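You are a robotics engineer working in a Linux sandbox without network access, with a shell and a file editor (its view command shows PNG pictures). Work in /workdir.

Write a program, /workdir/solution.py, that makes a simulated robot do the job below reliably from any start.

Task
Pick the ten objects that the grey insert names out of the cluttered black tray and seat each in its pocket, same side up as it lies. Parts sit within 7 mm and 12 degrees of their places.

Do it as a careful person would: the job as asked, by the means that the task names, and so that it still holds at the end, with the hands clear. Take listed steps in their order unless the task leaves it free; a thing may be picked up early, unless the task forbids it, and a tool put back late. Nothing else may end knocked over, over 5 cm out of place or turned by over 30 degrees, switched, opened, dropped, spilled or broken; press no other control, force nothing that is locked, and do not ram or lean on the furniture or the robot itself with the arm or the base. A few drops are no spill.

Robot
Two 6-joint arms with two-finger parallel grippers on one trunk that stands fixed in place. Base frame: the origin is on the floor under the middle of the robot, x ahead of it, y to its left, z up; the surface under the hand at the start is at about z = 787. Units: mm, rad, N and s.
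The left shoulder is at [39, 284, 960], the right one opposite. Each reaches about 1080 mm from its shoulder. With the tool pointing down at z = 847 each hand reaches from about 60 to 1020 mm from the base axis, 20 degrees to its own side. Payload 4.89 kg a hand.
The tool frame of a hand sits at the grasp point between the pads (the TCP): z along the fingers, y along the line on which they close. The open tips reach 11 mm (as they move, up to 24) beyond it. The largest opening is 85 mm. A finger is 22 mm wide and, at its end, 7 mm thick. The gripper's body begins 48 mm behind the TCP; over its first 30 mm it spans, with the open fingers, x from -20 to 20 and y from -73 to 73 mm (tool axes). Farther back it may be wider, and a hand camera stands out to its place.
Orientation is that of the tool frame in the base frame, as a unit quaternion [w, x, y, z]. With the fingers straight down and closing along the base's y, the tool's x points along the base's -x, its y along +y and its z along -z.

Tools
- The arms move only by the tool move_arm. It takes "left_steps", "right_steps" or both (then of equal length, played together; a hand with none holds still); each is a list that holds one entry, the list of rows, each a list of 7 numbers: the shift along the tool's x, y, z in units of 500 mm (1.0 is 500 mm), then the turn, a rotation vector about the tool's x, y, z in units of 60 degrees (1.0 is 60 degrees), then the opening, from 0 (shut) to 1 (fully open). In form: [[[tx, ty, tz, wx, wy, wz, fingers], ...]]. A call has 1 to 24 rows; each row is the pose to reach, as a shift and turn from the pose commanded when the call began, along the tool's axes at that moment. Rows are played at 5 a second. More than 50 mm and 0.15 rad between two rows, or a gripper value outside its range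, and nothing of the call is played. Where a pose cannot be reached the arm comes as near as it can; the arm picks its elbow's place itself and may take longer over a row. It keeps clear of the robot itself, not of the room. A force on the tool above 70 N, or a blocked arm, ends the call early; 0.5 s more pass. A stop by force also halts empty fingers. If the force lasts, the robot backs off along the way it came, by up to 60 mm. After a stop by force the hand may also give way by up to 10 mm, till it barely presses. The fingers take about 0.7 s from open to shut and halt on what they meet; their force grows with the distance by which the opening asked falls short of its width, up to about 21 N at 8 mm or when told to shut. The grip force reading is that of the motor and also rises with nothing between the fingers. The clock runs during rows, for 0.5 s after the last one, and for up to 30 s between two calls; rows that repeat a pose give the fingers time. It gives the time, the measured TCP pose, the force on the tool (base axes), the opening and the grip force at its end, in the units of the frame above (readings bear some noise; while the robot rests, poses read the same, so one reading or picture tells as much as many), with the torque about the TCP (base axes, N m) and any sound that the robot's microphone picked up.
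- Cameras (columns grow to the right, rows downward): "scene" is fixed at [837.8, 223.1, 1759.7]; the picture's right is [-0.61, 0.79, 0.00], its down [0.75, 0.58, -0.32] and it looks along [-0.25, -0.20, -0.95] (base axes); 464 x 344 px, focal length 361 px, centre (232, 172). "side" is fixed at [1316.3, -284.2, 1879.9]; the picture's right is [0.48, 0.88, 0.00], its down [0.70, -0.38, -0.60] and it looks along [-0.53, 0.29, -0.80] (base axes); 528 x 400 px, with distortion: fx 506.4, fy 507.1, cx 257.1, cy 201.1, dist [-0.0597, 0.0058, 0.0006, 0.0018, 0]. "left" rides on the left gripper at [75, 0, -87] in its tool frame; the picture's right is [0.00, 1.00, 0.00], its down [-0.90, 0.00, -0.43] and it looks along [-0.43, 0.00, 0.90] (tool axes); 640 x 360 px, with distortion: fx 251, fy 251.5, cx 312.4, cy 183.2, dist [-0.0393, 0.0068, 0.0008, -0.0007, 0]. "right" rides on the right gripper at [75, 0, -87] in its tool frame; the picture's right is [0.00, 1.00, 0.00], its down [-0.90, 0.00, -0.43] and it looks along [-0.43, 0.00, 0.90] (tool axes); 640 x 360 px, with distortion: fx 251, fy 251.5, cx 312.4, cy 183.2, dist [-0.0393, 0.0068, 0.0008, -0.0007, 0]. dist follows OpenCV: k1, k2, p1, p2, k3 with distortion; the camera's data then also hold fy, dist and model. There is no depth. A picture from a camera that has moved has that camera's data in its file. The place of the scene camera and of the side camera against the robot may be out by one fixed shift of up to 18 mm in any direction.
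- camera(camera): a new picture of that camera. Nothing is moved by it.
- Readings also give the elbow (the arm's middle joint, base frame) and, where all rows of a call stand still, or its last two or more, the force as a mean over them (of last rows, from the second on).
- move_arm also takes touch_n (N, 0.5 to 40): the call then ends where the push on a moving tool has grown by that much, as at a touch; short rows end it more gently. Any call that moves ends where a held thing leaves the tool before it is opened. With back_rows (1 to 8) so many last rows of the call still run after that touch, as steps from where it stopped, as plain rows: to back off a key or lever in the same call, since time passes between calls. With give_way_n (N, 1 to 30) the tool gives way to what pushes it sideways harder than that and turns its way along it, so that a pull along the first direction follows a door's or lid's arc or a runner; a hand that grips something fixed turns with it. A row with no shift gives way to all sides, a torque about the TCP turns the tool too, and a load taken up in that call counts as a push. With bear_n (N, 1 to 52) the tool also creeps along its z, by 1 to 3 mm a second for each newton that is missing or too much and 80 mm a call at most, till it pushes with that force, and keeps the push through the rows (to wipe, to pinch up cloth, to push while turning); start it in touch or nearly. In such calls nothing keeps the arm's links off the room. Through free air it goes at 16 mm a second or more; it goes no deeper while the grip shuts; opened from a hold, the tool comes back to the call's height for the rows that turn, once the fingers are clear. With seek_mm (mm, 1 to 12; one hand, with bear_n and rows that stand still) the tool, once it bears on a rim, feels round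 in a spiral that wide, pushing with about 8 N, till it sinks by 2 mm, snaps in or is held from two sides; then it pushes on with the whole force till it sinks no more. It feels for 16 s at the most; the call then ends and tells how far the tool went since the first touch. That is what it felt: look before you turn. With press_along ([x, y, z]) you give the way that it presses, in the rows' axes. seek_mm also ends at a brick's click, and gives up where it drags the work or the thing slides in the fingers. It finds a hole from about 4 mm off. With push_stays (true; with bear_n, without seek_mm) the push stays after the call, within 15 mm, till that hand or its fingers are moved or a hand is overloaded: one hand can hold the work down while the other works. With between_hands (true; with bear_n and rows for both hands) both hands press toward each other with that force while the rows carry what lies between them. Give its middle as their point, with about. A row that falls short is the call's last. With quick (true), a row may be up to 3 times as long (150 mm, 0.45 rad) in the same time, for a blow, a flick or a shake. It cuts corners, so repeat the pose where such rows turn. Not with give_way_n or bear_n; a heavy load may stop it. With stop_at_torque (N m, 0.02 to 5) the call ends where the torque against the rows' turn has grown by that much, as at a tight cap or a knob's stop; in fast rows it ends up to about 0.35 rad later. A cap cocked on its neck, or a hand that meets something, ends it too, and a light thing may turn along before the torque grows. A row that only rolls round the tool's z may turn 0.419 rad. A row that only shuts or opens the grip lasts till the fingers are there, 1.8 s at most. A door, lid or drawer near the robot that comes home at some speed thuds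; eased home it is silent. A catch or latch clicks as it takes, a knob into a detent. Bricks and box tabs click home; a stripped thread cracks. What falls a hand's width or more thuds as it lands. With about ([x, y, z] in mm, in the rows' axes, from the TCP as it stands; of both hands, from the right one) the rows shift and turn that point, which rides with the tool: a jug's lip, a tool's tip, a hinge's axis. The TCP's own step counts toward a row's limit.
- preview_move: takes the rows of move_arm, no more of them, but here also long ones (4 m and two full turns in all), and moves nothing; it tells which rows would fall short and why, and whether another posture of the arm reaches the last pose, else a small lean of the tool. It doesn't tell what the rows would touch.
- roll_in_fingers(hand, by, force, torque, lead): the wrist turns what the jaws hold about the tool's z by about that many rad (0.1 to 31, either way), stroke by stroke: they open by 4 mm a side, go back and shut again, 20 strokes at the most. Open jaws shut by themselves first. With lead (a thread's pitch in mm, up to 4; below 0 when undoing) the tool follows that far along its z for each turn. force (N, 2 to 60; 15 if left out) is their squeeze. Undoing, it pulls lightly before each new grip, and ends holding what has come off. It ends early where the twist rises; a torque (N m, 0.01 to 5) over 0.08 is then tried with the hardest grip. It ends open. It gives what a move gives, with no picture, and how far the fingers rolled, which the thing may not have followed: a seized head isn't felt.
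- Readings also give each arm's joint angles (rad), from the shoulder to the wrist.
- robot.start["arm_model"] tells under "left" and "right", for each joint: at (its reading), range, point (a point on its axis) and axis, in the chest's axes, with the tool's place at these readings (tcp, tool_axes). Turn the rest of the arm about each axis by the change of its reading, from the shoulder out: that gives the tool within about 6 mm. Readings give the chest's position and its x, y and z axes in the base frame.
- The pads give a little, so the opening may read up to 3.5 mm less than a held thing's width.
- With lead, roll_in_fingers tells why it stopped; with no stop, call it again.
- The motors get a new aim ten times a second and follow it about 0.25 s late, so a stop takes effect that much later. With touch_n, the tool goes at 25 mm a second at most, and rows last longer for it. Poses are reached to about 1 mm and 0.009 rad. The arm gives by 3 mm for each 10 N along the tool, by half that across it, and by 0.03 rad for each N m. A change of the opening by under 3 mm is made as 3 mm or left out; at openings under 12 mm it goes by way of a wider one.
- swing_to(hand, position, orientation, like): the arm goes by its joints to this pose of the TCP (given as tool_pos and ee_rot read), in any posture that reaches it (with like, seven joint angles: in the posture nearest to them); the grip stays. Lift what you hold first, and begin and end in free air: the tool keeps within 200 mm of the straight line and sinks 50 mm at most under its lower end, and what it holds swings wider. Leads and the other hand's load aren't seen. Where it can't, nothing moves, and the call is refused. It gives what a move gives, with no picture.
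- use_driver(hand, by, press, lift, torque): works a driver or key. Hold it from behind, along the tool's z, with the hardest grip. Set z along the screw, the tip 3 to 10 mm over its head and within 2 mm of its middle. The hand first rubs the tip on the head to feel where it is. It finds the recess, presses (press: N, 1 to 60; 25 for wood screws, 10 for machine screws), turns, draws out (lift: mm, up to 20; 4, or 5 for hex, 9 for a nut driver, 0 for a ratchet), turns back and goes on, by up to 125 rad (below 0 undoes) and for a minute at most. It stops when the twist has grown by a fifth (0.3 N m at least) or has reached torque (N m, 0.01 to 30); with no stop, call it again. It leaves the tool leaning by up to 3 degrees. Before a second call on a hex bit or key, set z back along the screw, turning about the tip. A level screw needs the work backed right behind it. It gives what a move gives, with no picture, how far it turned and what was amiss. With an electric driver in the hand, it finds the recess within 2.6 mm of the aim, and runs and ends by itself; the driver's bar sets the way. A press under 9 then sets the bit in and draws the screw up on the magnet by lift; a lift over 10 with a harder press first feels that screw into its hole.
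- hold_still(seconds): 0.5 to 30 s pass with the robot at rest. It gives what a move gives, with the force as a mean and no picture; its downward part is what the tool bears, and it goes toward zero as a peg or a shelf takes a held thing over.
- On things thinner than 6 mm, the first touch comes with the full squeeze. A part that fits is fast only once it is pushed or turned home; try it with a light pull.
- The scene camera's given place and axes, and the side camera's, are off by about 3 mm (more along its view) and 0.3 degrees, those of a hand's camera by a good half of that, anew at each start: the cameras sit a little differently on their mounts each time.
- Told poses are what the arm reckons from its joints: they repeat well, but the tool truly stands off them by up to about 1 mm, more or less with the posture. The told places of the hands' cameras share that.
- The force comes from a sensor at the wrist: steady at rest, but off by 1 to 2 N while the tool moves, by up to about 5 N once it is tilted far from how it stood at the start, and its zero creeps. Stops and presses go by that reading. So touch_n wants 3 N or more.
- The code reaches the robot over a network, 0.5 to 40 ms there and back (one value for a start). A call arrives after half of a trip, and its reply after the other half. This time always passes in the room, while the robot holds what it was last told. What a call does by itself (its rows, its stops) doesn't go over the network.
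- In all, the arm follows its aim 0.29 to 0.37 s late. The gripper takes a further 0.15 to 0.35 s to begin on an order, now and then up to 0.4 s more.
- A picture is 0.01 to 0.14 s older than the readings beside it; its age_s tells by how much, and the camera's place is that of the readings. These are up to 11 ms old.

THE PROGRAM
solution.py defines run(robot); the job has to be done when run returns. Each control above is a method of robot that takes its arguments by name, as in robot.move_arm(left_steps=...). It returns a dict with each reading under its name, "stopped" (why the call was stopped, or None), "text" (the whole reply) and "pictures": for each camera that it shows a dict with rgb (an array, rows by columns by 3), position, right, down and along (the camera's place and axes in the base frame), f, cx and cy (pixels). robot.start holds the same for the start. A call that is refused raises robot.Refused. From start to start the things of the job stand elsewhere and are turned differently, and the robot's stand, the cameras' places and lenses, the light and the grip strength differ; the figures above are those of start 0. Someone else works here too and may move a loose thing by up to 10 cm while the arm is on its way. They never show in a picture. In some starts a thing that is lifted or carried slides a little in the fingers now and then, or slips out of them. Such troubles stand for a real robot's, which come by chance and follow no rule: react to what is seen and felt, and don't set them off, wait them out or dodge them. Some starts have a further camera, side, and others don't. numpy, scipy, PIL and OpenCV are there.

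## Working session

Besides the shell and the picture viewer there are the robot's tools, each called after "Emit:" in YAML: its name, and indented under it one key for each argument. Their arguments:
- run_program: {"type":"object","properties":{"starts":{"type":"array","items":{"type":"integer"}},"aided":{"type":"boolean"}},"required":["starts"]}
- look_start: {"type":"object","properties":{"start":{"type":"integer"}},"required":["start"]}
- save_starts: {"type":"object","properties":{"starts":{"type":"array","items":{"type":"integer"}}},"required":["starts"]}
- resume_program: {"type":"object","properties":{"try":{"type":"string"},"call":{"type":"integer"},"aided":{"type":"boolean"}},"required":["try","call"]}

Start 0 reads:
clock: 0.0
left_tool_pos: [518.3, 213.4, 1099.6]
left_ee_rot: [0.0, 0.0, 1.0, 0.0]
left_wrist_force: [0.0, 0.0, 0.0]
left_ft_torque: [0.0, 0.0, 0.0]
left_gripper_width: 85.3
left_grip_force: 0.1
left_joint angles: [0.154, -0.012, 0.0, 1.693, 1.682, 1.571, 0.154]
left_elbow: [54.1, 413.9, 1384.8]
right_tool_pos: [525.8, -193.4, 1104.0]
right_ee_rot: [0.0, 0.0, 1.0, 0.001]
right_wrist_force: [0.0, 0.0, 0.0]
right_ft_torque: [0.0, 0.0, 0.0]
right_gripper_width: 85.3
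right_grip_force: 0.0
right_joint angles: [0.19, 0.024, 0.0, 1.646, 1.67, 1.569, 0.192]
right_elbow: [69.1, -410.9, 1385.1]
chest position: [0.0, -0.2, 959.9]
chest axes: [[1.0, -0.0002, 0.0], [0.0002, 1.0, 0.0], [0.0, 0.0, 1.0]]
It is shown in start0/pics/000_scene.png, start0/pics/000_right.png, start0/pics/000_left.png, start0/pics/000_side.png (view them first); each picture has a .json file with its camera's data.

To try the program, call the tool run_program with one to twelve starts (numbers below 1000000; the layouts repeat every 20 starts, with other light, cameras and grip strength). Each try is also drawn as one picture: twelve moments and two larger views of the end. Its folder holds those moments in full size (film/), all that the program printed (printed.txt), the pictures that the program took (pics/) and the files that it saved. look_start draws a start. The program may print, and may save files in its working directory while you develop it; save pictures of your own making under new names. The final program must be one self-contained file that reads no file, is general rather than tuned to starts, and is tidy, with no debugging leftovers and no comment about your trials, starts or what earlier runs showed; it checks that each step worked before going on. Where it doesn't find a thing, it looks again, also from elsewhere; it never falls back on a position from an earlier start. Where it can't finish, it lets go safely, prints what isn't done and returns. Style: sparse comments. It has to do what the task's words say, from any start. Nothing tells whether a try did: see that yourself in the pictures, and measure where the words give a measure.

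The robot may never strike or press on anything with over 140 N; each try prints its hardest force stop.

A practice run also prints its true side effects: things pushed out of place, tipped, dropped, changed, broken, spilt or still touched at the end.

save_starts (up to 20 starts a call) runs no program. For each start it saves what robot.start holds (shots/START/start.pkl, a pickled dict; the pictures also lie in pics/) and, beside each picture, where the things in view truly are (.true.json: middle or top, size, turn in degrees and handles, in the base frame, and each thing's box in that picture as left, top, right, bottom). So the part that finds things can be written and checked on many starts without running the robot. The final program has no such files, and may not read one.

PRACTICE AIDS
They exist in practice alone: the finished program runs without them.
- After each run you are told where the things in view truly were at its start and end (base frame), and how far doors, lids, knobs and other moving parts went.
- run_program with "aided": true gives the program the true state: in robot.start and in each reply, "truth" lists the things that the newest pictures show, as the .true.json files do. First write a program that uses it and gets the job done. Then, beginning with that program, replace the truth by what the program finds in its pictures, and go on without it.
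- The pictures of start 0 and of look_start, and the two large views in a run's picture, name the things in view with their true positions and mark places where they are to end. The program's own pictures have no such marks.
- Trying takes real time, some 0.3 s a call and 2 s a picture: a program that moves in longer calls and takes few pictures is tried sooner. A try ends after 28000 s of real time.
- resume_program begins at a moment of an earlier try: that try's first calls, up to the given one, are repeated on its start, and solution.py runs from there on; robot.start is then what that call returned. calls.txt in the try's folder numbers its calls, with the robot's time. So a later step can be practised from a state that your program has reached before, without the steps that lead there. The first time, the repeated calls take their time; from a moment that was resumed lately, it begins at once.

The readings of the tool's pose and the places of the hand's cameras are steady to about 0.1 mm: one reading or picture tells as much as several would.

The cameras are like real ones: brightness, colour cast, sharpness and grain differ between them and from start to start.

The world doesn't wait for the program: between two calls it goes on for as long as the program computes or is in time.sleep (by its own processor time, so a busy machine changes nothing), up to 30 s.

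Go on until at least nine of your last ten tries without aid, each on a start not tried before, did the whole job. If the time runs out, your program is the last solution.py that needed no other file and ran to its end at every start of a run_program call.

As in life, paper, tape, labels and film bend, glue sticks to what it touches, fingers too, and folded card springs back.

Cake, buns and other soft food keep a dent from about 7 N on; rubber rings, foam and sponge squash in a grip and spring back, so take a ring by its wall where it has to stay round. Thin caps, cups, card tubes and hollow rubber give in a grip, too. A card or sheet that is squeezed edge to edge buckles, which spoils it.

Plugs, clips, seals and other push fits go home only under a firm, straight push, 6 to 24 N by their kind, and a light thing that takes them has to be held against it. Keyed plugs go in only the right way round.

```bash
cd /workdir; ls -laR . | head -50; cat start0/pics/*.json; nproc; free -g; python3 -c "import cv2, scipy, numpy; print(cv2.__version__, scipy.__version__, numpy.__version__)"; pip list 2>/dev/null
```

```text
.:
total 16
drwxr-xr-x  4 agent agent 4096 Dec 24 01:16 .
drwxr-xr-x 22 root  root  4096 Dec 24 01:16 ..
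drwxr-xr-x  2 agent agent 4096 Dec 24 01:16 pics
drwxr-xr-x  3 agent agent 4096 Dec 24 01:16 start0

./pics:
total 8
drwxr-xr-x 2 agent agent 4096 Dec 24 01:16 .
drwxr-xr-x 4 agent agent 4096 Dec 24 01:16 ..

./start0:
total 12
drwxr-xr-x 3 agent agent 4096 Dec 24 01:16 .
drwxr-xr-x 4 agent agent 4096 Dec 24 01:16 ..
drwxr-xr-x 2 agent agent 4096 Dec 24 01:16 pics

./start0/pics:
total 1404
drwxr-xr-x 2 agent agent   4096 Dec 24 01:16 .
drwxr-xr-x 3 agent agent   4096 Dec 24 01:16 ..
-rw-r--r-- 1 agent agent    269 Jan  1  1970 000_left.json
-rw-r--r-- 1 agent agent 368213 Jan  1  1970 000_left.png
-rw-r--r-- 1 agent agent    273 Jan  1  1970 000_right.json
-rw-r--r-- 1 agent agent 359651 Jan  1  1970 000_right.png
-rw-r--r-- 1 agent agent    195 Jan  1  1970 000_scene.json
-rw-r--r-- 1 agent agent 291250 Jan  1  1970 000_scene.png
-rw-r--r-- 1 agent agent    274 Jan  1  1970 000_side.json
-rw-r--r-- 1 agent agent 386613 Jan  1  1970 000_side.png
{"position": [442.5, 213.5, 1187.5], "right": [0.0009, 1.0, -0.0019], "down": [0.9025, 0.0, 0.4308], "along": [0.4308, -0.002, -0.9025], "f": 251.0, "cx": 312.4, "cy": 183.2, "fy": 251.5, "dist": [-0.0393, 0.0068, 0.0008, -0.0007, 0], "model": "radial", "age_s": 0.045}{"position": [450.3, -192.6, 1190.7], "right": [0.0009, 1.0, -0.0006], "down": [0.9023, -0.0005, 0.431], "along": [0.431, -0.0009, -0.9023], "f": 251.0, "cx": 312.4, "cy": 183.2, "fy": 251.5, "dist": [-0.0393, 0.0068, 0.0008, -0.0007, 0], "model": "radial", "age_s": 0.035}{"position": [837.8, 223.1, 1759.7], "right": [-0.6143, 0.7891, 0.0], "down": [0.7478, 0.5821, -0.3193], "along": [-0.252, -0.1962, -0.9476], "f": 360.7, "cx": 232.0, "cy": 172.0, "age_s": 0.083}{"position": [1316.3, -284.2, 1879.9], "right": [0.4778, 0.8785, 0.0], "down": [0.7015, -0.3815, -0.602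], "along": [-0.5289, 0.2876, -0.7985], "f": 506.4, "cx": 257.1, "cy": 201.1, "fy": 507.1, "dist": [-0.0597, 0.0058, 0.0006, 0.0018, 0], "model": "radial", "age_s": 0.085}2
               total        used        free      shared  buff/cache   available
Mem:               3           0           3           0           0           3
Swap:              0           0           0
4.12.0 1.16.1 2.3.5
```

View /workdir/start0/pics/000_scene.png

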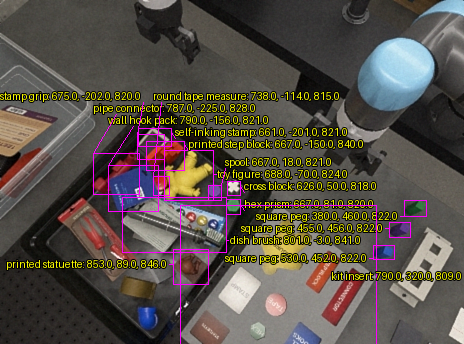

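View /workdir/start0/pics/000_right.png

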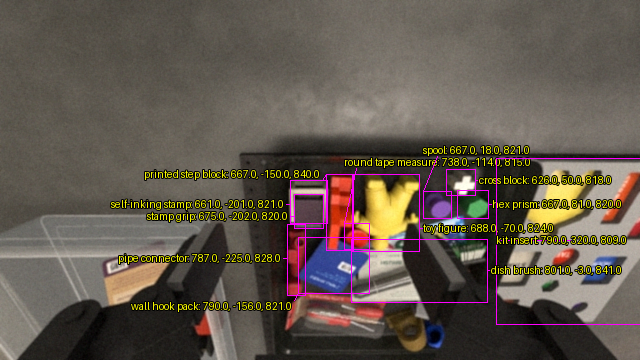

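View /workdir/start0/pics/000_left.png

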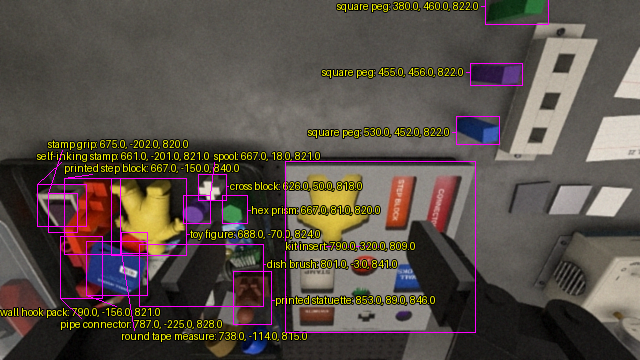

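View /workdir/start0/pics/000_side.png

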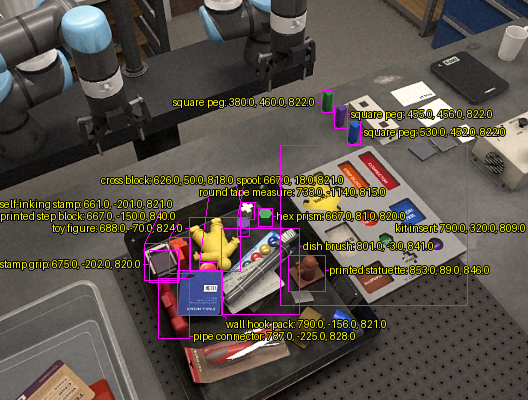

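Emit:
save_starts:
  starts: [0,1,2,3,4,5,6,7,8,9,10,11,12,13,14,15,16,17,18,19]

```text
shots/0: start.pkl, pics/000_scene.true.json, pics/000_right.true.json, pics/000_left.true.json, pics/000_side.true.json
shots/1: start.pkl, pics/000_scene.true.json, pics/000_right.true.json, pics/000_left.true.json, pics/000_side.true.json
shots/2: start.pkl, pics/000_scene.true.json, pics/000_right.true.json, pics/000_left.true.json, pics/000_side.true.json
shots/3: start.pkl, pics/000_scene.true.json, pics/000_right.true.json, pics/000_left.true.json, pics/000_side.true.json
shots/4: start.pkl, pics/000_scene.true.json, pics/000_right.true.json, pics/000_left.true.json, pics/000_side.true.json
shots/5: start.pkl, pics/000_scene.true.json, pics/000_right.true.json, pics/000_left.true.json, pics/000_side.true.json
shots/6: start.pkl, pics/000_scene.true.json, pics/000_right.true.json, pics/000_left.true.json, pics/000_side.true.json
shots/7: start.pkl, pics/000_scene.true.json, pics/000_right.true.json, pics/000_left.true.json, pics/000_side.true.json
shots/8: start.pkl, pics/000_scene.true.json, pics/000_right.true.json, pics/000_left.true.json, pics/000_side.true.json
shots/9: start.pkl, pics/000_scene.true.json, pics/000_right.true.json, pics/000_left.true.json, pics/000_side.true.json
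shots/10: start.pkl, pics/000_scene.true.json, pics/000_right.true.json, pics/000_left.true.json, pics/000_side.true.json
shots/11: start.pkl, pics/000_scene.true.json, pics/000_right.true.json, pics/000_left.true.json, pics/000_side.true.json
shots/12: start.pkl, pics/000_scene.true.json, pics/000_right.true.json, pics/000_left.true.json, pics/000_side.true.json
shots/13: start.pkl, pics/000_scene.true.json, pics/000_right.true.json, pics/000_left.true.json, pics/000_side.true.json
shots/14: start.pkl, pics/000_scene.true.json, pics/000_right.true.json, pics/000_left.true.json, pics/000_side.true.json
shots/15: start.pkl, pics/000_scene.true.json, pics/000_right.true.json, pics/000_left.true.json, pics/000_side.true.json
shots/16: start.pkl, pics/000_scene.true.json, pics/000_right.true.json, pics/000_left.true.json, pics/000_side.true.json
shots/17: start.pkl, pics/000_scene.true.json, pics/000_right.true.json, pics/000_left.true.json, pics/000_side.true.json
shots/18: start.pkl, pics/000_scene.true.json, pics/000_right.true.json, pics/000_left.true.json, pics/000_side.true.json
shots/19: start.pkl, pics/000_scene.true.json, pics/000_right.true.json, pics/000_left.true.json, pics/000_side.true.json
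```

```bash
cd /workdir; ls -la shots/0 shots/0/pics; cat shots/0/pics/000_side.true.json; python3 -c "
import pickle
d=pickle.load(open('shots/0/start.pkl','rb'))
for k,v in d.items():
    if k=='pictures':
        for c,p in v.items(): print(c,{a:(b if a!='rgb' else b.shape) for a,b in p.items()})
    else: print(k,v)
"
```

```text
shots/0:
total 2456
drwxr-xr-x  3 agent agent    4096 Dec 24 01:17 .
drwxr-xr-x 22 agent agent    4096 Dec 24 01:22 ..
drwxr-xr-x  2 agent agent    4096 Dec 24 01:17 pics
-rw-r--r--  1 agent agent 2500223 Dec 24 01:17 start.pkl

shots/0/pics:
total 1412
drwxr-xr-x 2 agent agent   4096 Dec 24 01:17 .
drwxr-xr-x 3 agent agent   4096 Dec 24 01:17 ..
-rw-r--r-- 1 agent agent    269 Jan  1  1970 000_left.json
-rw-r--r-- 1 agent agent 365691 Jan  1  1970 000_left.png
-rw-r--r-- 1 agent agent   2802 Jan  1  1970 000_left.true.json
-rw-r--r-- 1 agent agent    273 Jan  1  1970 000_right.json
-rw-r--r-- 1 agent agent 368464 Jan  1  1970 000_right.png
-rw-r--r-- 1 agent agent   2697 Jan  1  1970 000_right.true.json
-rw-r--r-- 1 agent agent    195 Jan  1  1970 000_scene.json
-rw-r--r-- 1 agent agent 282276 Jan  1  1970 000_scene.png
-rw-r--r-- 1 agent agent   2812 Jan  1  1970 000_scene.true.json
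-rw-r--r-- 1 agent agent    274 Jan  1  1970 000_side.json
-rw-r--r-- 1 agent agent 382023 Jan  1  1970 000_side.png
-rw-r--r-- 1 agent agent   2812 Jan  1  1970 000_side.true.json
{"time_s": 0.0, "things": [{"name": "toy figure", "centre": [688.0, -70.0, 824.0], "size": [119.0, 143.0, 42.0], "yaw": -93.0, "tilt": 0, "foot_top_z": [803.0, 844.0], "box": [189, 217, 240, 271]}, {"name": "printed step block", "centre": [667.0, -150.0, 840.0], "size": [33.0, 98.0, 75.0], "yaw": -94.0, "tilt": 0, "foot_top_z": [803.0, 878.0], "box": [169, 237, 190, 273]}, {"name": "wall hook pack", "centre": [790.0, -156.0, 821.0], "size": [92.0, 110.0, 36.0], "yaw": -119.0, "tilt": 0, "foot_top_z": [803.0, 838.0], "box": [177, 270, 222, 315]}, {"name": "pipe connector", "centre": [787.0, -225.0, 828.0], "size": [36.0, 136.0, 49.0], "yaw": -90.0, "tilt": 0, "foot_top_z": [803.0, 852.0], "box": [158, 278, 189, 338]}, {"name": "self-inking stamp", "centre": [661.0, -201.0, 821.0], "size": [60.0, 36.0, 66.0], "yaw": 89.0, "tilt": 92, "foot_top_z": [802.0, 840.0], "box": [144, 243, 179, 280]}, {"name": "round tape measure", "centre": [738.0, -114.0, 815.0], "size": [45.0, 45.0, 24.0], "yaw": -90.0, "tilt": 0, "foot_top_z": [803.0, 827.0], "box": [199, 262, 217, 271]}, {"name": "hex prism", "centre": [667.0, 81.0, 820.0], "size": [36.0, 31.0, 34.0], "yaw": 0.0, "tilt": 0, "foot_top_z": [803.0, 837.0], "box": [258, 208, 272, 226]}, {"name": "spool", "centre": [667.0, 18.0, 821.0], "size": [32.0, 32.0, 36.0], "yaw": -90.0, "tilt": 0, "foot_top_z": [803.0, 839.0], "box": [237, 217, 249, 236]}, {"name": "cross block", "centre": [626.0, 50.0, 818.0], "size": [32.0, 32.0, 30.0], "yaw": -90.0, "tilt": 0, "foot_top_z": [803.0, 833.0], "box": [240, 202, 254, 219]}, {"name": "printed statuette", "centre": [853.0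, 89.0, 846.0], "size": [69.0, 57.0, 87.0], "yaw": -90.0, "tilt": 0, "foot_top_z": [803.0, 890.0], "box": [288, 255, 325, 291]}, {"name": "stamp grip", "centre": [675.0, -202.0, 820.0], "handles": [[707.0, -202.0, 819.0]], "moves": "slides", "axis": [-1.0, 0.02, 0.04], "now": -0.0, "shut_open": [0.0, 11.0], "box": [149, 250, 178, 282]}, {"name": "square peg", "centre": [530.0, 452.0, 822.0], "size": [21.0, 21.0, 70.0], "yaw": -78.0, "tilt": 0, "foot_top_z": [787.0, 857.0], "box": [347, 121, 360, 144]}, {"name": "square peg", "centre": [455.0, 456.0, 822.0], "size": [21.0, 21.0, 70.0], "yaw": -84.0, "tilt": 0, "foot_top_z": [787.0, 857.0], "box": [334, 105, 347, 128]}, {"name": "square peg", "centre": [380.0, 460.0, 822.0], "size": [21.0, 21.0, 70.0], "yaw": -90.0, "tilt": 0, "foot_top_z": [787.0, 857.0], "box": [321, 90, 333, 112]}, {"name": "kit insert", "centre": [790.0, 320.0, 809.0], "size": [300.0, 400.0, 19.0], "yaw": -90.0, "tilt": 0, "foot_top_z": [800.0, 819.0], "box": [280, 145, 467, 305]}, {"name": "dish brush", "centre": [801.0, -3.0, 841.0], "size": [262.0, 141.0, 38.0], "yaw": -71.0, "tilt": 16, "foot_top_z": [796.0, 886.0], "box": [221, 228, 299, 314]}]}stopped None
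text clock: 0.0
left_tool_pos: [518.3, 213.4, 1099.6]
left_ee_rot: [0.0, 0.0, 1.0, 0.0]
left_wrist_force: [0.0, 0.0, 0.0]
left_ft_torque: [0.0, 0.0, 0.0]
left_gripper_width: 85.3
left_grip_force: 0.1
left_joint angles: [0.154, -0.012, 0.0, 1.693, 1.682, 1.571, 0.154]
left_elbow: [54.1, 413.9, 1384.8]
right_tool_pos: [525.8, -193.4, 1104.0]
right_ee_rot: [0.0, 0.0, 1.0, 0.001]
right_wrist_force: [0.0, 0.0, 0.0]
right_ft_torque: [0.0, 0.0, 0.0]
right_gripper_width: 85.3
right_grip_force: 0.0
right_joint angles: [0.19, 0.024, 0.0, 1.646, 1.67, 1.569, 0.192]
right_elbow: [69.1, -410.9, 1385.1]
chest position: [0.0, -0.2, 959.9]
chest axes: [[1.0, -0.0002, 0.0], [0.0002, 1.0, 0.0], [0.0, 0.0, 1.0]]
clock 0.0
left_tool_pos [518.3, 213.4, 1099.6]
left_ee_rot [0.0, 0.0, 1.0, 0.0]
left_wrist_force [0.0, 0.0, 0.0]
left_ft_torque [0.0, 0.0, 0.0]
left_gripper_width 85.3
left_grip_force 0.1
left_joint angles [0.154, -0.012, 0.0, 1.693, 1.682, 1.571, 0.154]
left_elbow [54.1, 413.9, 1384.8]
right_tool_pos [525.8, -193.4, 1104.0]
right_ee_rot [0.0, 0.0, 1.0, 0.001]
right_wrist_force [0.0, 0.0, 0.0]
right_ft_torque [0.0, 0.0, 0.0]
right_gripper_width 85.3
right_grip_force 0.0
right_joint angles [0.19, 0.024, 0.0, 1.646, 1.67, 1.569, 0.192]
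right_elbow [69.1, -410.9, 1385.1]
chest position [0.0, -0.2, 959.9]
chest axes [[1.0, -0.0002, 0.0], [0.0002, 1.0, 0.0], [0.0, 0.0, 1.0]]
scene {'position': array([ 837.8,  223.1, 1759.7]), 'right': array([-0.6143,  0.7891,  0.    ]), 'down': array([ 0.7478,  0.5821, -0.3193]), 'along': array([-0.252 , -0.1962, -0.9476]), 'f': 360.7, 'cx': 232.0, 'cy': 172.0, 'age_s': 0.083, 'rgb': (344, 464, 3)}
right {'position': array([ 450.3, -192.6, 1190.7]), 'right': array([ 9.e-04,  1.e+00, -6.e-04]), 'down': array([ 9.023e-01, -5.000e-04,  4.310e-01]), 'along': array([ 4.310e-01, -9.000e-04, -9.023e-01]), 'f': 251.0, 'cx': 312.4, 'cy': 183.2, 'fy': 251.5, 'dist': array([-0.0393,  0.0068,  0.0008, -0.0007,  0.    ]), 'model': 'radial', 'age_s': 0.035, 'rgb': (360, 640, 3)}
left {'position': array([ 442.5,  213.5, 1187.5]), 'right': array([ 9.0e-04,  1.0e+00, -1.9e-03]), 'down': array([0.9025, 0.    , 0.4308]), 'along': array([ 0.4308, -0.002 , -0.9025]), 'f': 251.0, 'cx': 312.4, 'cy': 183.2, 'fy': 251.5, 'dist': array([-0.0393,  0.0068,  0.0008, -0.0007,  0.    ]), 'model': 'radial', 'age_s': 0.045, 'rgb': (360, 640, 3)}
side {'position': array([1316.3, -284.2, 1879.9]), 'right': array([0.4778, 0.8785, 0.    ]), 'down': array([ 0.7015, -0.3815, -0.602 ]), 'along': array([-0.5289,  0.2876, -0.7985]), 'f': 506.4, 'cx': 257.1, 'cy': 201.1, 'fy': 507.1, 'dist': array([-0.0597,  0.0058,  0.0006,  0.0018,  0.    ]), 'model': 'radial', 'age_s': 0.085, 'rgb': (400, 528, 3)}
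arm_model {'left': {'at': [0.15359, -0.01222, 0.0, 1.69384, 1.68197, 1.5708, 0.15324], 'range': [[-2.96706, 2.96706], [-1.65806, 1.95477], [0.0, 0.0], [0.03491, 2.86234], [-1.15192, 4.76475], [-2.96706, 2.96706], [-3.05433, 3.05433]], 'point': [[60.0, 420.0, 0.0], [38.9, 283.6, 0.0], [38.9, 283.6, 0.0], [53.8, 413.9, 425.0], [438.8, 354.3, 381.6], [419.4, 228.8, 381.6], [518.3, 213.5, 281.7]], 'axis': [[0.0, 0.0, -1.0], [0.153, 0.9882, 0.0], [0.0, 0.0, 0.0], [0.153, 0.9882, 0.0], [-0.153, -0.9882, 0.0], [0.9882, -0.153, 0.0004], [-0.0004, 0.0001, 1.0]], 'slides': [False, False, False, False, False, False, False], 'tcp': [518.3, 213.5, 139.6], 'tool_axes': [[-1.0, 0.0003, -0.0004], [0.0003, 1.0, -0.0001], [0.0004, -0.0001, -1.0]]}, 'right': {'at': [0.19094, 0.02426, 0.0, 1.64567, 1.6708, 1.56975, 0.19129], 'range': [[-2.96706, 2.96706], [-1.65806, 1.95477], [0.0, 0.0], [0.03491, 2.86234], [-1.15192, 4.76475], [-2.96706, 2.96706], [-3.05433, 3.05433]], 'point': [[60.0, -420.0, 0.0], [33.8, -284.5, 0.0], [33.8, -284.5, 0.0], [68.8, -411.2, 424.9], [451.8, -337.1, 386.1], [427.7, -212.4, 386.1], [525.9, -193.3, 286.2]], 'axis': [[0.0, 0.0, 1.0], [-0.1898, 0.9818, 0.0], [0.0, 0.0, 0.0], [-0.1898, 0.9818, 0.0], [0.1898, -0.9818, 0.0], [-0.9818, -0.1898, -0.001], [0.0008, 0.0012, -1.0]], 'slides': [False, False, False, False, False, False, False], 'tcp': [526.0, -193.2, 144.2], 'tool_axes': [[-1.0, 0.0003, -0.0008], [0.0003, 1.0, 0.0012], [0.0008, 0.0012, -1.0]]}}
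```

```bash
cd /workdir; mkdir -p dev view; cat > dev/truth.py <<'E'
import json,glob
def truth(s):
    T={}
    for f in sorted(glob.glob(f'/workdir/shots/{s}/pics/*.true.json')):
        for t in json.load(open(f))['things']:
            T[t['name']+(str(t['centre']) if t['name']=='square peg' else '')]=t
    return T
if __name__=='__main__':
  for s in range(20):
    print('---',s)
    for k,t in truth(s).items():
        if 'size' in t and 'peg' not in k: print('  ',k,[int(x) for x in t['centre']],[int(x) for x in t['size']],t['yaw'],t['tilt'],t['foot_top_z'])
E
python3 dev/truth.py
```

```text
--- 0
   toy figure [688, -70, 824] [119, 143, 42] -93.0 0 [803.0, 844.0]
   printed step block [667, -150, 840] [33, 98, 75] -94.0 0 [803.0, 878.0]
   wall hook pack [790, -156, 821] [92, 110, 36] -119.0 0 [803.0, 838.0]
   pipe connector [787, -225, 828] [36, 136, 49] -90.0 0 [803.0, 852.0]
   self-inking stamp [661, -201, 821] [60, 36, 66] 89.0 92 [802.0, 840.0]
   round tape measure [738, -114, 815] [45, 45, 24] -90.0 0 [803.0, 827.0]
   hex prism [667, 81, 820] [36, 31, 34] 0.0 0 [803.0, 837.0]
   spool [667, 18, 821] [32, 32, 36] -90.0 0 [803.0, 839.0]
   cross block [626, 50, 818] [32, 32, 30] -90.0 0 [803.0, 833.0]
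   printed statuette [853, 89, 846] [69, 57, 87] -90.0 0 [803.0, 890.0]
   kit insert [790, 320, 809] [300, 400, 19] -90.0 0 [800.0, 819.0]
   dish brush [801, -3, 841] [262, 141, 38] -71.0 16 [796.0, 886.0]
--- 1
   toy figure [738, -120, 824] [119, 143, 42] -93.0 0 [803.0, 844.0]
   printed step block [717, -200, 840] [33, 98, 75] -94.0 0 [803.0, 878.0]
   wall hook pack [840, -206, 821] [92, 110, 36] -119.0 0 [803.0, 838.0]
   pipe connector [837, -275, 828] [36, 136, 49] -90.0 0 [803.0, 852.0]
   self-inking stamp [711, -251, 821] [60, 36, 66] 89.0 92 [802.0, 840.0]
   round tape measure [788, -164, 815] [45, 45, 24] -90.0 0 [803.0, 827.0]
   hex prism [717, 31, 820] [36, 31, 34] 0.0 0 [803.0, 837.0]
   spool [717, -32, 821] [32, 32, 36] -90.0 0 [803.0, 839.0]
   cross block [676, 0, 818] [32, 32, 30] -90.0 0 [803.0, 833.0]
   printed statuette [903, 39, 846] [69, 57, 87] -90.0 0 [803.0, 890.0]
   picking tray [869, -114, 831] [432, 507, 62] -90.0 0 [800.0, 862.0]
   dish brush [851, -53, 841] [262, 141, 38] -71.0 16 [796.0, 886.0]
--- 2
   toy figure [788, -120, 824] [119, 143, 42] -93.0 0 [803.0, 844.0]
   printed step block [767, -200, 840] [33, 98, 75] -94.0 0 [803.0, 878.0]
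   wall hook pack [890, -206, 821] [92, 110, 36] -119.0 0 [803.0, 838.0]
   pipe connector [887, -275, 828] [36, 136, 49] -90.0 0 [803.0, 852.0]
   self-inking stamp [761, -251, 821] [60, 36, 66] 89.0 92 [802.0, 840.0]
   round tape measure [838, -164, 815] [45, 45, 24] -90.0 0 [803.0, 827.0]
   hex prism [767, 31, 820] [36, 31, 34] 0.0 0 [803.0, 837.0]
   spool [767, -32, 821] [32, 32, 36] -90.0 0 [803.0, 839.0]
   cross block [726, 0, 818] [32, 32, 30] -90.0 0 [803.0, 833.0]
   printed statuette [953, 39, 846] [69, 57, 87] -90.0 0 [803.0, 890.0]
   kit insert [890, 270, 809] [300, 400, 19] -90.0 0 [800.0, 819.0]
   felt sample tile [762, 559, 791] [60, 60, 8] -84.0 0 [787.0, 795.0]
--- 3
   toy figure [588, -219, 824] [119, 143, 42] -93.0 0 [803.0, 844.0]
   printed step block [567, -300, 840] [33, 98, 75] -94.0 0 [803.0, 878.0]
   wall hook pack [690, -306, 821] [92, 110, 36] -119.0 0 [803.0, 838.0]
   pipe connector [687, -375, 828] [36, 136, 49] -90.0 0 [803.0, 852.0]
   self-inking stamp [561, -351, 821] [60, 36, 66] 89.0 92 [802.0, 840.0]
   round tape measure [638, -264, 815] [45, 45, 24] -90.0 0 [803.0, 827.0]
   hex prism [567, -69, 820] [36, 31, 34] 0.0 0 [803.0, 837.0]
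   spool [567, -132, 821] [32, 32, 36] -90.0 0 [803.0, 839.0]
   cross block [526, -100, 818] [32, 32, 30] -90.0 0 [803.0, 833.0]
   printed statuette [753, -61, 846] [69, 57, 87] -90.0 0 [803.0, 890.0]
   kit insert [690, 170, 809] [300, 400, 19] -90.0 0 [800.0, 819.0]
   dish brush [701, -153, 841] [262, 141, 38] -71.0 16 [796.0, 886.0]
   magnet pack [673, -151, 809] [203, 78, 12] -70.0 0 [803.0, 815.0]
   empty blister [845, -22, 840] [13, 85, 78] -90.0 31 [803.0, 876.0]
--- 4
   toy figure [738, -220, 824] [119, 143, 42] -93.0 0 [803.0, 844.0]
   printed step block [717, -300, 840] [33, 98, 75] -94.0 0 [803.0, 878.0]
   wall hook pack [840, -306, 821] [92, 110, 36] -119.0 0 [803.0, 838.0]
   pipe connector [837, -375, 828] [36, 136, 49] -90.0 0 [803.0, 852.0]
   self-inking stamp [711, -351, 821] [60, 36, 66] 89.0 92 [802.0, 840.0]
   round tape measure [788, -264, 815] [45, 45, 24] -90.0 0 [803.0, 827.0]
   hex prism [717, -69, 820] [36, 31, 34] 0.0 0 [803.0, 837.0]
   spool [717, -132, 821] [32, 32, 36] -90.0 0 [803.0, 839.0]
   cross block [676, -100, 818] [32, 32, 30] -90.0 0 [803.0, 833.0]
   printed statuette [903, -61, 846] [69, 57, 87] -90.0 0 [803.0, 890.0]
   kit insert [840, 170, 809] [300, 400, 19] -90.0 0 [800.0, 819.0]
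   dish brush [851, -153, 841] [262, 141, 38] -71.0 16 [796.0, 886.0]
--- 5
   toy figure [795, -23, 824] [119, 143, 42] -92.0 0 [803.0, 844.0]
   printed step block [774, -104, 840] [33, 98, 75] -93.0 0 [803.0, 878.0]
   wall hook pack [898, -109, 821] [92, 110, 36] -118.0 0 [803.0, 838.0]
   pipe connector [895, -177, 828] [36, 136, 49] -90.0 0 [803.0, 852.0]
   self-inking stamp [769, -155, 821] [60, 36, 66] 90.0 92 [802.0, 840.0]
   round tape measure [845, -67, 815] [45, 45, 24] -89.0 0 [803.0, 827.0]
   hex prism [771, 127, 820] [36, 31, 34] 1.0 0 [803.0, 837.0]
   spool [772, 64, 821] [32, 32, 36] -89.0 0 [803.0, 839.0]
   cross block [731, 96, 818] [32, 32, 30] -89.0 0 [803.0, 833.0]
   printed statuette [957, 137, 846] [69, 57, 87] -89.0 0 [803.0, 890.0]
--- 6
   toy figure [749, -120, 824] [119, 143, 42] -93.0 0 [803.0, 844.0]
   printed step block [728, -201, 840] [33, 98, 75] -94.0 0 [803.0, 878.0]
   wall hook pack [851, -207, 821] [92, 110, 36] -119.0 0 [803.0, 838.0]
   pipe connector [847, -275, 828] [36, 136, 49] -90.0 0 [803.0, 852.0]
   self-inking stamp [722, -252, 821] [60, 36, 66] 89.0 92 [802.0, 840.0]
   round tape measure [799, -165, 815] [45, 45, 24] -90.0 0 [803.0, 827.0]
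   hex prism [728, 30, 820] [36, 31, 34] 0.0 0 [803.0, 837.0]
   spool [728, -33, 821] [32, 32, 36] -90.0 0 [803.0, 839.0]
   cross block [687, -1, 818] [32, 32, 30] -90.0 0 [803.0, 833.0]
   printed statuette [914, 38, 846] [69, 57, 87] -90.0 0 [803.0, 890.0]
   kit insert [840, 270, 809] [300, 400, 19] -90.0 0 [800.0, 819.0]
   felt sample tile [712, 559, 791] [60, 60, 8] -84.0 0 [787.0, 795.0]
--- 7
   toy figure [688, -219, 824] [119, 143, 42] -93.0 0 [803.0, 844.0]
   printed step block [667, -300, 840] [33, 98, 75] -94.0 0 [803.0, 878.0]
   wall hook pack [790, -306, 821] [92, 110, 36] -119.0 0 [803.0, 838.0]
   pipe connector [787, -375, 828] [36, 136, 49] -90.0 0 [803.0, 852.0]
   self-inking stamp [661, -351, 821] [60, 36, 66] 89.0 92 [802.0, 840.0]
   round tape measure [738, -264, 815] [45, 45, 24] -90.0 0 [803.0, 827.0]
   hex prism [667, -69, 820] [36, 31, 34] 0.0 0 [803.0, 837.0]
   spool [667, -132, 821] [32, 32, 36] -90.0 0 [803.0, 839.0]
   cross block [626, -100, 818] [32, 32, 30] -90.0 0 [803.0, 833.0]
   printed statuette [853, -61, 846] [69, 57, 87] -90.0 0 [803.0, 890.0]
   kit insert [790, 170, 809] [300, 400, 19] -90.0 0 [800.0, 819.0]
   dish brush [801, -153, 841] [262, 141, 38] -71.0 16 [796.0, 886.0]
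   magnet pack [773, -151, 809] [203, 78, 12] -70.0 0 [803.0, 815.0]
--- 8
   toy figure [738, -20, 824] [119, 143, 42] -93.0 0 [803.0, 844.0]
   printed step block [717, -100, 840] [33, 98, 75] -94.0 0 [803.0, 878.0]
   wall hook pack [840, -106, 821] [92, 110, 36] -119.0 0 [803.0, 838.0]
   pipe connector [837, -175, 828] [36, 136, 49] -90.0 0 [803.0, 852.0]
   self-inking stamp [711, -151, 821] [60, 36, 66] 89.0 92 [802.0, 840.0]
   round tape measure [788, -64, 815] [45, 45, 24] -90.0 0 [803.0, 827.0]
   hex prism [717, 131, 820] [36, 31, 34] 0.0 0 [803.0, 837.0]
   spool [717, 68, 821] [32, 32, 36] -90.0 0 [803.0, 839.0]
   cross block [676, 100, 818] [32, 32, 30] -90.0 0 [803.0, 833.0]
   printed statuette [903, 139, 846] [69, 57, 87] -90.0 0 [803.0, 890.0]
   dish brush [851, 47, 841] [262, 141, 38] -71.0 16 [796.0, 886.0]
   kit insert [840, 370, 809] [300, 400, 19] -90.0 0 [800.0, 819.0]
   magnet pack [823, 49, 809] [203, 78, 12] -70.0 0 [803.0, 815.0]
--- 9
   toy figure [688, -120, 824] [119, 143, 42] -93.0 0 [803.0, 844.0]
   printed step block [667, -200, 840] [33, 98, 75] -94.0 0 [803.0, 878.0]
   wall hook pack [790, -206, 821] [92, 110, 36] -119.0 0 [803.0, 838.0]
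   pipe connector [787, -275, 828] [36, 136, 49] -90.0 0 [803.0, 852.0]
   self-inking stamp [661, -251, 821] [60, 36, 66] 89.0 92 [802.0, 840.0]
   round tape measure [738, -164, 815] [45, 45, 24] -90.0 0 [803.0, 827.0]
   hex prism [667, 31, 820] [36, 31, 34] 0.0 0 [803.0, 837.0]
   spool [667, -32, 821] [32, 32, 36] -90.0 0 [803.0, 839.0]
   cross block [626, 0, 818] [32, 32, 30] -90.0 0 [803.0, 833.0]
   printed statuette [853, 39, 846] [69, 57, 87] -90.0 0 [803.0, 890.0]
   kit insert [790, 270, 809] [300, 400, 19] -90.0 0 [800.0, 819.0]
   magnet pack [773, -51, 809] [203, 78, 12] -70.0 0 [803.0, 815.0]
--- 10
   toy figure [638, -220, 824] [119, 143, 42] -93.0 0 [803.0, 844.0]
   printed step block [617, -300, 840] [33, 98, 75] -94.0 0 [803.0, 878.0]
   wall hook pack [740, -306, 821] [92, 110, 36] -119.0 0 [803.0, 838.0]
   pipe connector [737, -375, 828] [36, 136, 49] -90.0 0 [803.0, 852.0]
   self-inking stamp [611, -351, 821] [60, 36, 66] 89.0 92 [802.0, 840.0]
   round tape measure [688, -264, 815] [45, 45, 24] -90.0 0 [803.0, 827.0]
   hex prism [617, -69, 820] [36, 31, 34] 0.0 0 [803.0, 837.0]
   spool [617, -132, 821] [32, 32, 36] -90.0 0 [803.0, 839.0]
   cross block [576, -100, 818] [32, 32, 30] -90.0 0 [803.0, 833.0]
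   printed statuette [803, -61, 846] [69, 57, 87] -90.0 0 [803.0, 890.0]
   kit insert [740, 170, 809] [300, 400, 19] -90.0 0 [800.0, 819.0]
   dish brush [751, -153, 841] [262, 141, 38] -71.0 16 [796.0, 886.0]
   magnet pack [723, -151, 809] [203, 78, 12] -70.0 0 [803.0, 815.0]
--- 11
   toy figure [738, -70, 824] [119, 143, 42] -93.0 0 [803.0, 844.0]
   printed step block [717, -150, 840] [33, 98, 75] -94.0 0 [803.0, 878.0]
   wall hook pack [840, -156, 821] [92, 110, 36] -119.0 0 [803.0, 838.0]
   pipe connector [837, -225, 828] [36, 136, 49] -90.0 0 [803.0, 852.0]
   self-inking stamp [711, -201, 821] [60, 36, 66] 89.0 92 [802.0, 840.0]
   round tape measure [788, -114, 815] [45, 45, 24] -90.0 0 [803.0, 827.0]
   hex prism [717, 81, 820] [36, 31, 34] 0.0 0 [803.0, 837.0]
   spool [717, 18, 821] [32, 32, 36] -90.0 0 [803.0, 839.0]
   cross block [676, 50, 818] [32, 32, 30] -90.0 0 [803.0, 833.0]
   printed statuette [903, 89, 846] [69, 57, 87] -90.0 0 [803.0, 890.0]
   kit insert [840, 320, 809] [300, 400, 19] -90.0 0 [800.0, 819.0]
   dish brush [851, -3, 841] [262, 141, 38] -71.0 16 [796.0, 886.0]
--- 12
   toy figure [638, -70, 824] [119, 143, 42] -93.0 0 [803.0, 844.0]
   printed step block [617, -150, 840] [33, 98, 75] -94.0 0 [803.0, 878.0]
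   wall hook pack [740, -156, 821] [92, 110, 36] -119.0 0 [803.0, 838.0]
   pipe connector [737, -225, 828] [36, 136, 49] -90.0 0 [803.0, 852.0]
   self-inking stamp [611, -201, 821] [60, 36, 66] 89.0 92 [802.0, 840.0]
   round tape measure [688, -114, 815] [45, 45, 24] -90.0 0 [803.0, 827.0]
   hex prism [617, 81, 820] [36, 31, 34] 0.0 0 [803.0, 837.0]
   spool [617, 18, 821] [32, 32, 36] -90.0 0 [803.0, 839.0]
   cross block [576, 50, 818] [32, 32, 30] -90.0 0 [803.0, 833.0]
   printed statuette [803, 89, 846] [69, 57, 87] -90.0 0 [803.0, 890.0]
   dish brush [751, -3, 841] [262, 141, 38] -71.0 16 [796.0, 886.0]
   kit insert [740, 320, 809] [300, 400, 19] -90.0 0 [800.0, 819.0]
   magnet pack [723, -1, 809] [203, 78, 12] -70.0 0 [803.0, 815.0]
   picking tray [769, -64, 831] [432, 507, 62] -90.0 0 [800.0, 862.0]
--- 13
   toy figure [688, -220, 824] [119, 143, 42] -93.0 0 [803.0, 844.0]
   printed step block [667, -300, 840] [33, 98, 75] -94.0 0 [803.0, 878.0]
   wall hook pack [790, -306, 821] [92, 110, 36] -119.0 0 [803.0, 838.0]
   pipe connector [787, -375, 828] [36, 136, 49] -90.0 0 [803.0, 852.0]
   self-inking stamp [661, -351, 821] [60, 36, 66] 89.0 92 [802.0, 840.0]
   round tape measure [738, -264, 815] [45, 45, 24] -90.0 0 [803.0, 827.0]
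   hex prism [667, -69, 820] [36, 31, 34] 0.0 0 [803.0, 837.0]
   spool [667, -132, 821] [32, 32, 36] -90.0 0 [803.0, 839.0]
   cross block [626, -100, 818] [32, 32, 30] -90.0 0 [803.0, 833.0]
   printed statuette [853, -61, 846] [69, 57, 87] -90.0 0 [803.0, 890.0]
   kit insert [790, 170, 809] [300, 400, 19] -90.0 0 [800.0, 819.0]
   picking tray [819, -214, 831] [432, 507, 62] -90.0 0 [800.0, 862.0]
--- 14
   toy figure [738, -20, 824] [119, 143, 42] -93.0 0 [803.0, 844.0]
   printed step block [717, -100, 840] [33, 98, 75] -94.0 0 [803.0, 878.0]
   wall hook pack [840, -106, 821] [92, 110, 36] -119.0 0 [803.0, 838.0]
   pipe connector [837, -175, 828] [36, 136, 49] -90.0 0 [803.0, 852.0]
   self-inking stamp [711, -151, 821] [60, 36, 66] 89.0 92 [802.0, 840.0]
   round tape measure [788, -64, 815] [45, 45, 24] -90.0 0 [803.0, 827.0]
   hex prism [717, 131, 820] [36, 31, 34] 0.0 0 [803.0, 837.0]
   spool [717, 68, 821] [32, 32, 36] -90.0 0 [803.0, 839.0]
   cross block [676, 100, 818] [32, 32, 30] -90.0 0 [803.0, 833.0]
   printed statuette [903, 139, 846] [69, 57, 87] -90.0 0 [803.0, 890.0]
--- 15
   toy figure [688, -120, 824] [119, 143, 42] -93.0 0 [803.0, 844.0]
   printed step block [667, -200, 840] [33, 98, 75] -94.0 0 [803.0, 878.0]
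   wall hook pack [790, -206, 821] [92, 110, 36] -119.0 0 [803.0, 838.0]
   pipe connector [787, -275, 828] [36, 136, 49] -90.0 0 [803.0, 852.0]
   self-inking stamp [661, -251, 821] [60, 36, 66] 89.0 92 [802.0, 840.0]
   round tape measure [738, -164, 815] [45, 45, 24] -90.0 0 [803.0, 827.0]
   hex prism [667, 31, 820] [36, 31, 34] 0.0 0 [803.0, 837.0]
   spool [667, -32, 821] [32, 32, 36] -90.0 0 [803.0, 839.0]
   cross block [626, 0, 818] [32, 32, 30] -90.0 0 [803.0, 833.0]
   printed statuette [853, 39, 846] [69, 57, 87] -90.0 0 [803.0, 890.0]
   dish brush [801, -53, 841] [262, 141, 38] -71.0 16 [796.0, 886.0]
   kit insert [790, 270, 809] [300, 400, 19] -90.0 0 [800.0, 819.0]
   magnet pack [773, -51, 809] [203, 78, 12] -70.0 0 [803.0, 815.0]
--- 16
   toy figure [638, -219, 824] [119, 143, 42] -93.0 0 [803.0, 844.0]
   printed step block [617, -300, 840] [33, 98, 75] -94.0 0 [803.0, 878.0]
   wall hook pack [740, -306, 821] [92, 110, 36] -119.0 0 [803.0, 838.0]
   pipe connector [737, -375, 828] [36, 136, 49] -90.0 0 [803.0, 852.0]
   self-inking stamp [611, -351, 821] [60, 36, 66] 89.0 92 [802.0, 840.0]
   round tape measure [688, -264, 815] [45, 45, 24] -90.0 0 [803.0, 827.0]
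   hex prism [617, -69, 820] [36, 31, 34] 0.0 0 [803.0, 837.0]
   spool [617, -132, 821] [32, 32, 36] -90.0 0 [803.0, 839.0]
   cross block [576, -100, 818] [32, 32, 30] -90.0 0 [803.0, 833.0]
   printed statuette [803, -61, 846] [69, 57, 87] -90.0 0 [803.0, 890.0]
   kit insert [740, 170, 809] [300, 400, 19] -90.0 0 [800.0, 819.0]
   picking tray [770, -214, 831] [432, 507, 62] -90.0 0 [800.0, 862.0]
--- 17
   toy figure [738, -70, 824] [119, 143, 42] -93.0 0 [803.0, 844.0]
   printed step block [717, -150, 840] [33, 98, 75] -94.0 0 [803.0, 878.0]
   wall hook pack [840, -156, 821] [92, 110, 36] -119.0 0 [803.0, 838.0]
   pipe connector [837, -225, 828] [36, 136, 49] -90.0 0 [803.0, 852.0]
   self-inking stamp [711, -201, 821] [60, 36, 66] 89.0 92 [802.0, 840.0]
   round tape measure [788, -114, 815] [45, 45, 24] -90.0 0 [803.0, 827.0]
   hex prism [717, 81, 820] [36, 31, 34] 0.0 0 [803.0, 837.0]
   spool [717, 18, 821] [32, 32, 36] -90.0 0 [803.0, 839.0]
   cross block [676, 50, 818] [32, 32, 30] -90.0 0 [803.0, 833.0]
   printed statuette [903, 89, 846] [69, 57, 87] -90.0 0 [803.0, 890.0]
   dish brush [851, -3, 841] [262, 141, 38] -71.0 16 [796.0, 886.0]
   kit insert [840, 320, 809] [300, 400, 19] -90.0 0 [800.0, 819.0]
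   magnet pack [823, -1, 809] [203, 78, 12] -70.0 0 [803.0, 815.0]
--- 18
   toy figure [638, -69, 824] [119, 143, 42] -93.0 0 [803.0, 844.0]
   printed step block [617, -150, 840] [33, 98, 75] -94.0 0 [803.0, 878.0]
   wall hook pack [740, -156, 821] [92, 110, 36] -119.0 0 [803.0, 838.0]
   pipe connector [737, -225, 828] [36, 136, 49] -90.0 0 [803.0, 852.0]
   self-inking stamp [611, -201, 821] [60, 36, 66] 89.0 92 [802.0, 840.0]
   round tape measure [688, -114, 815] [45, 45, 24] -90.0 0 [803.0, 827.0]
   hex prism [617, 81, 820] [36, 31, 34] 0.0 0 [803.0, 837.0]
   spool [617, 18, 821] [32, 32, 36] -90.0 0 [803.0, 839.0]
   cross block [576, 50, 818] [32, 32, 30] -90.0 0 [803.0, 833.0]
   printed statuette [803, 89, 846] [69, 57, 87] -90.0 0 [803.0, 890.0]
   kit insert [740, 320, 809] [300, 400, 19] -90.0 0 [800.0, 819.0]
   felt sample tile [612, 609, 791] [60, 60, 8] -84.0 0 [787.0, 795.0]
--- 19
   toy figure [638, -70, 824] [119, 143, 42] -93.0 0 [803.0, 844.0]
   printed step block [617, -150, 840] [33, 98, 75] -94.0 0 [803.0, 878.0]
   wall hook pack [740, -156, 821] [92, 110, 36] -119.0 0 [803.0, 838.0]
   pipe connector [737, -225, 828] [36, 136, 49] -90.0 0 [803.0, 852.0]
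   self-inking stamp [611, -201, 821] [60, 36, 66] 89.0 92 [802.0, 840.0]
   round tape measure [688, -114, 815] [45, 45, 24] -90.0 0 [803.0, 827.0]
   hex prism [617, 81, 820] [36, 31, 34] 0.0 0 [803.0, 837.0]
   spool [617, 18, 821] [32, 32, 36] -90.0 0 [803.0, 839.0]
   cross block [576, 50, 818] [32, 32, 30] -90.0 0 [803.0, 833.0]
   printed statuette [803, 89, 846] [69, 57, 87] -90.0 0 [803.0, 890.0]
   kit insert [740, 320, 809] [300, 400, 19] -90.0 0 [800.0, 819.0]
   picking tray [769, -64, 831] [432, 507, 62] -90.0 0 [800.0, 862.0]
   dish brush [751, -3, 841] [262, 141, 38] -71.0 16 [796.0, 886.0]
   magnet pack [723, -1, 809] [203, 78, 12] -70.0 0 [803.0, 815.0]
   felt pad box [803, -31, 817] [100, 42, 28] -71.0 0 [803.0, 831.0]
```

```bash
cd /workdir; cat > dev/mont.py <<'E'
import cv2,numpy as np,sys
def mont(files,cols,out,scale=1,labels=None):
    ims=[cv2.imread(f) if isinstance(f,str) else f for f in files]
    if scale!=1: ims=[cv2.resize(i,None,fx=scale,fy=scale,interpolation=cv2.INTER_CUBIC if scale>1 else cv2.INTER_AREA) for i in ims]
    h=max(i.shape[0] for i in ims);w=max(i.shape[1] for i in ims)
    rows=(len(ims)+cols-1)//cols
    M=np.zeros((rows*h,cols*w,3),np.uint8)
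    for k,i in enumerate(ims):
        r,c=divmod(k,cols);M[r*h:r*h+i.shape[0],c*w:c*w+i.shape[1]]=i
        if labels: cv2.putText(M,str(labels[k]),(c*w+4,r*h+14),0,0.5,(0,255,255),1)
    cv2.imwrite(out,M)
if __name__=='__main__':
    fs=sys.argv[4:]
    mont(fs,int(sys.argv[2]),sys.argv[1],float(sys.argv[3]),[f.split('/')[-1] for f in fs])
E
python3 dev/mont.py view/a.png 4 1 shots/{0,1,2,3,4,5,6,7,8,9,10,11}/pics/000_scene.png; python3 dev/mont.py view/b.png 1 2.5 shots/3/pics/000_right.png  shots/3/pics/000_left.png
```

```text
(no output)
```

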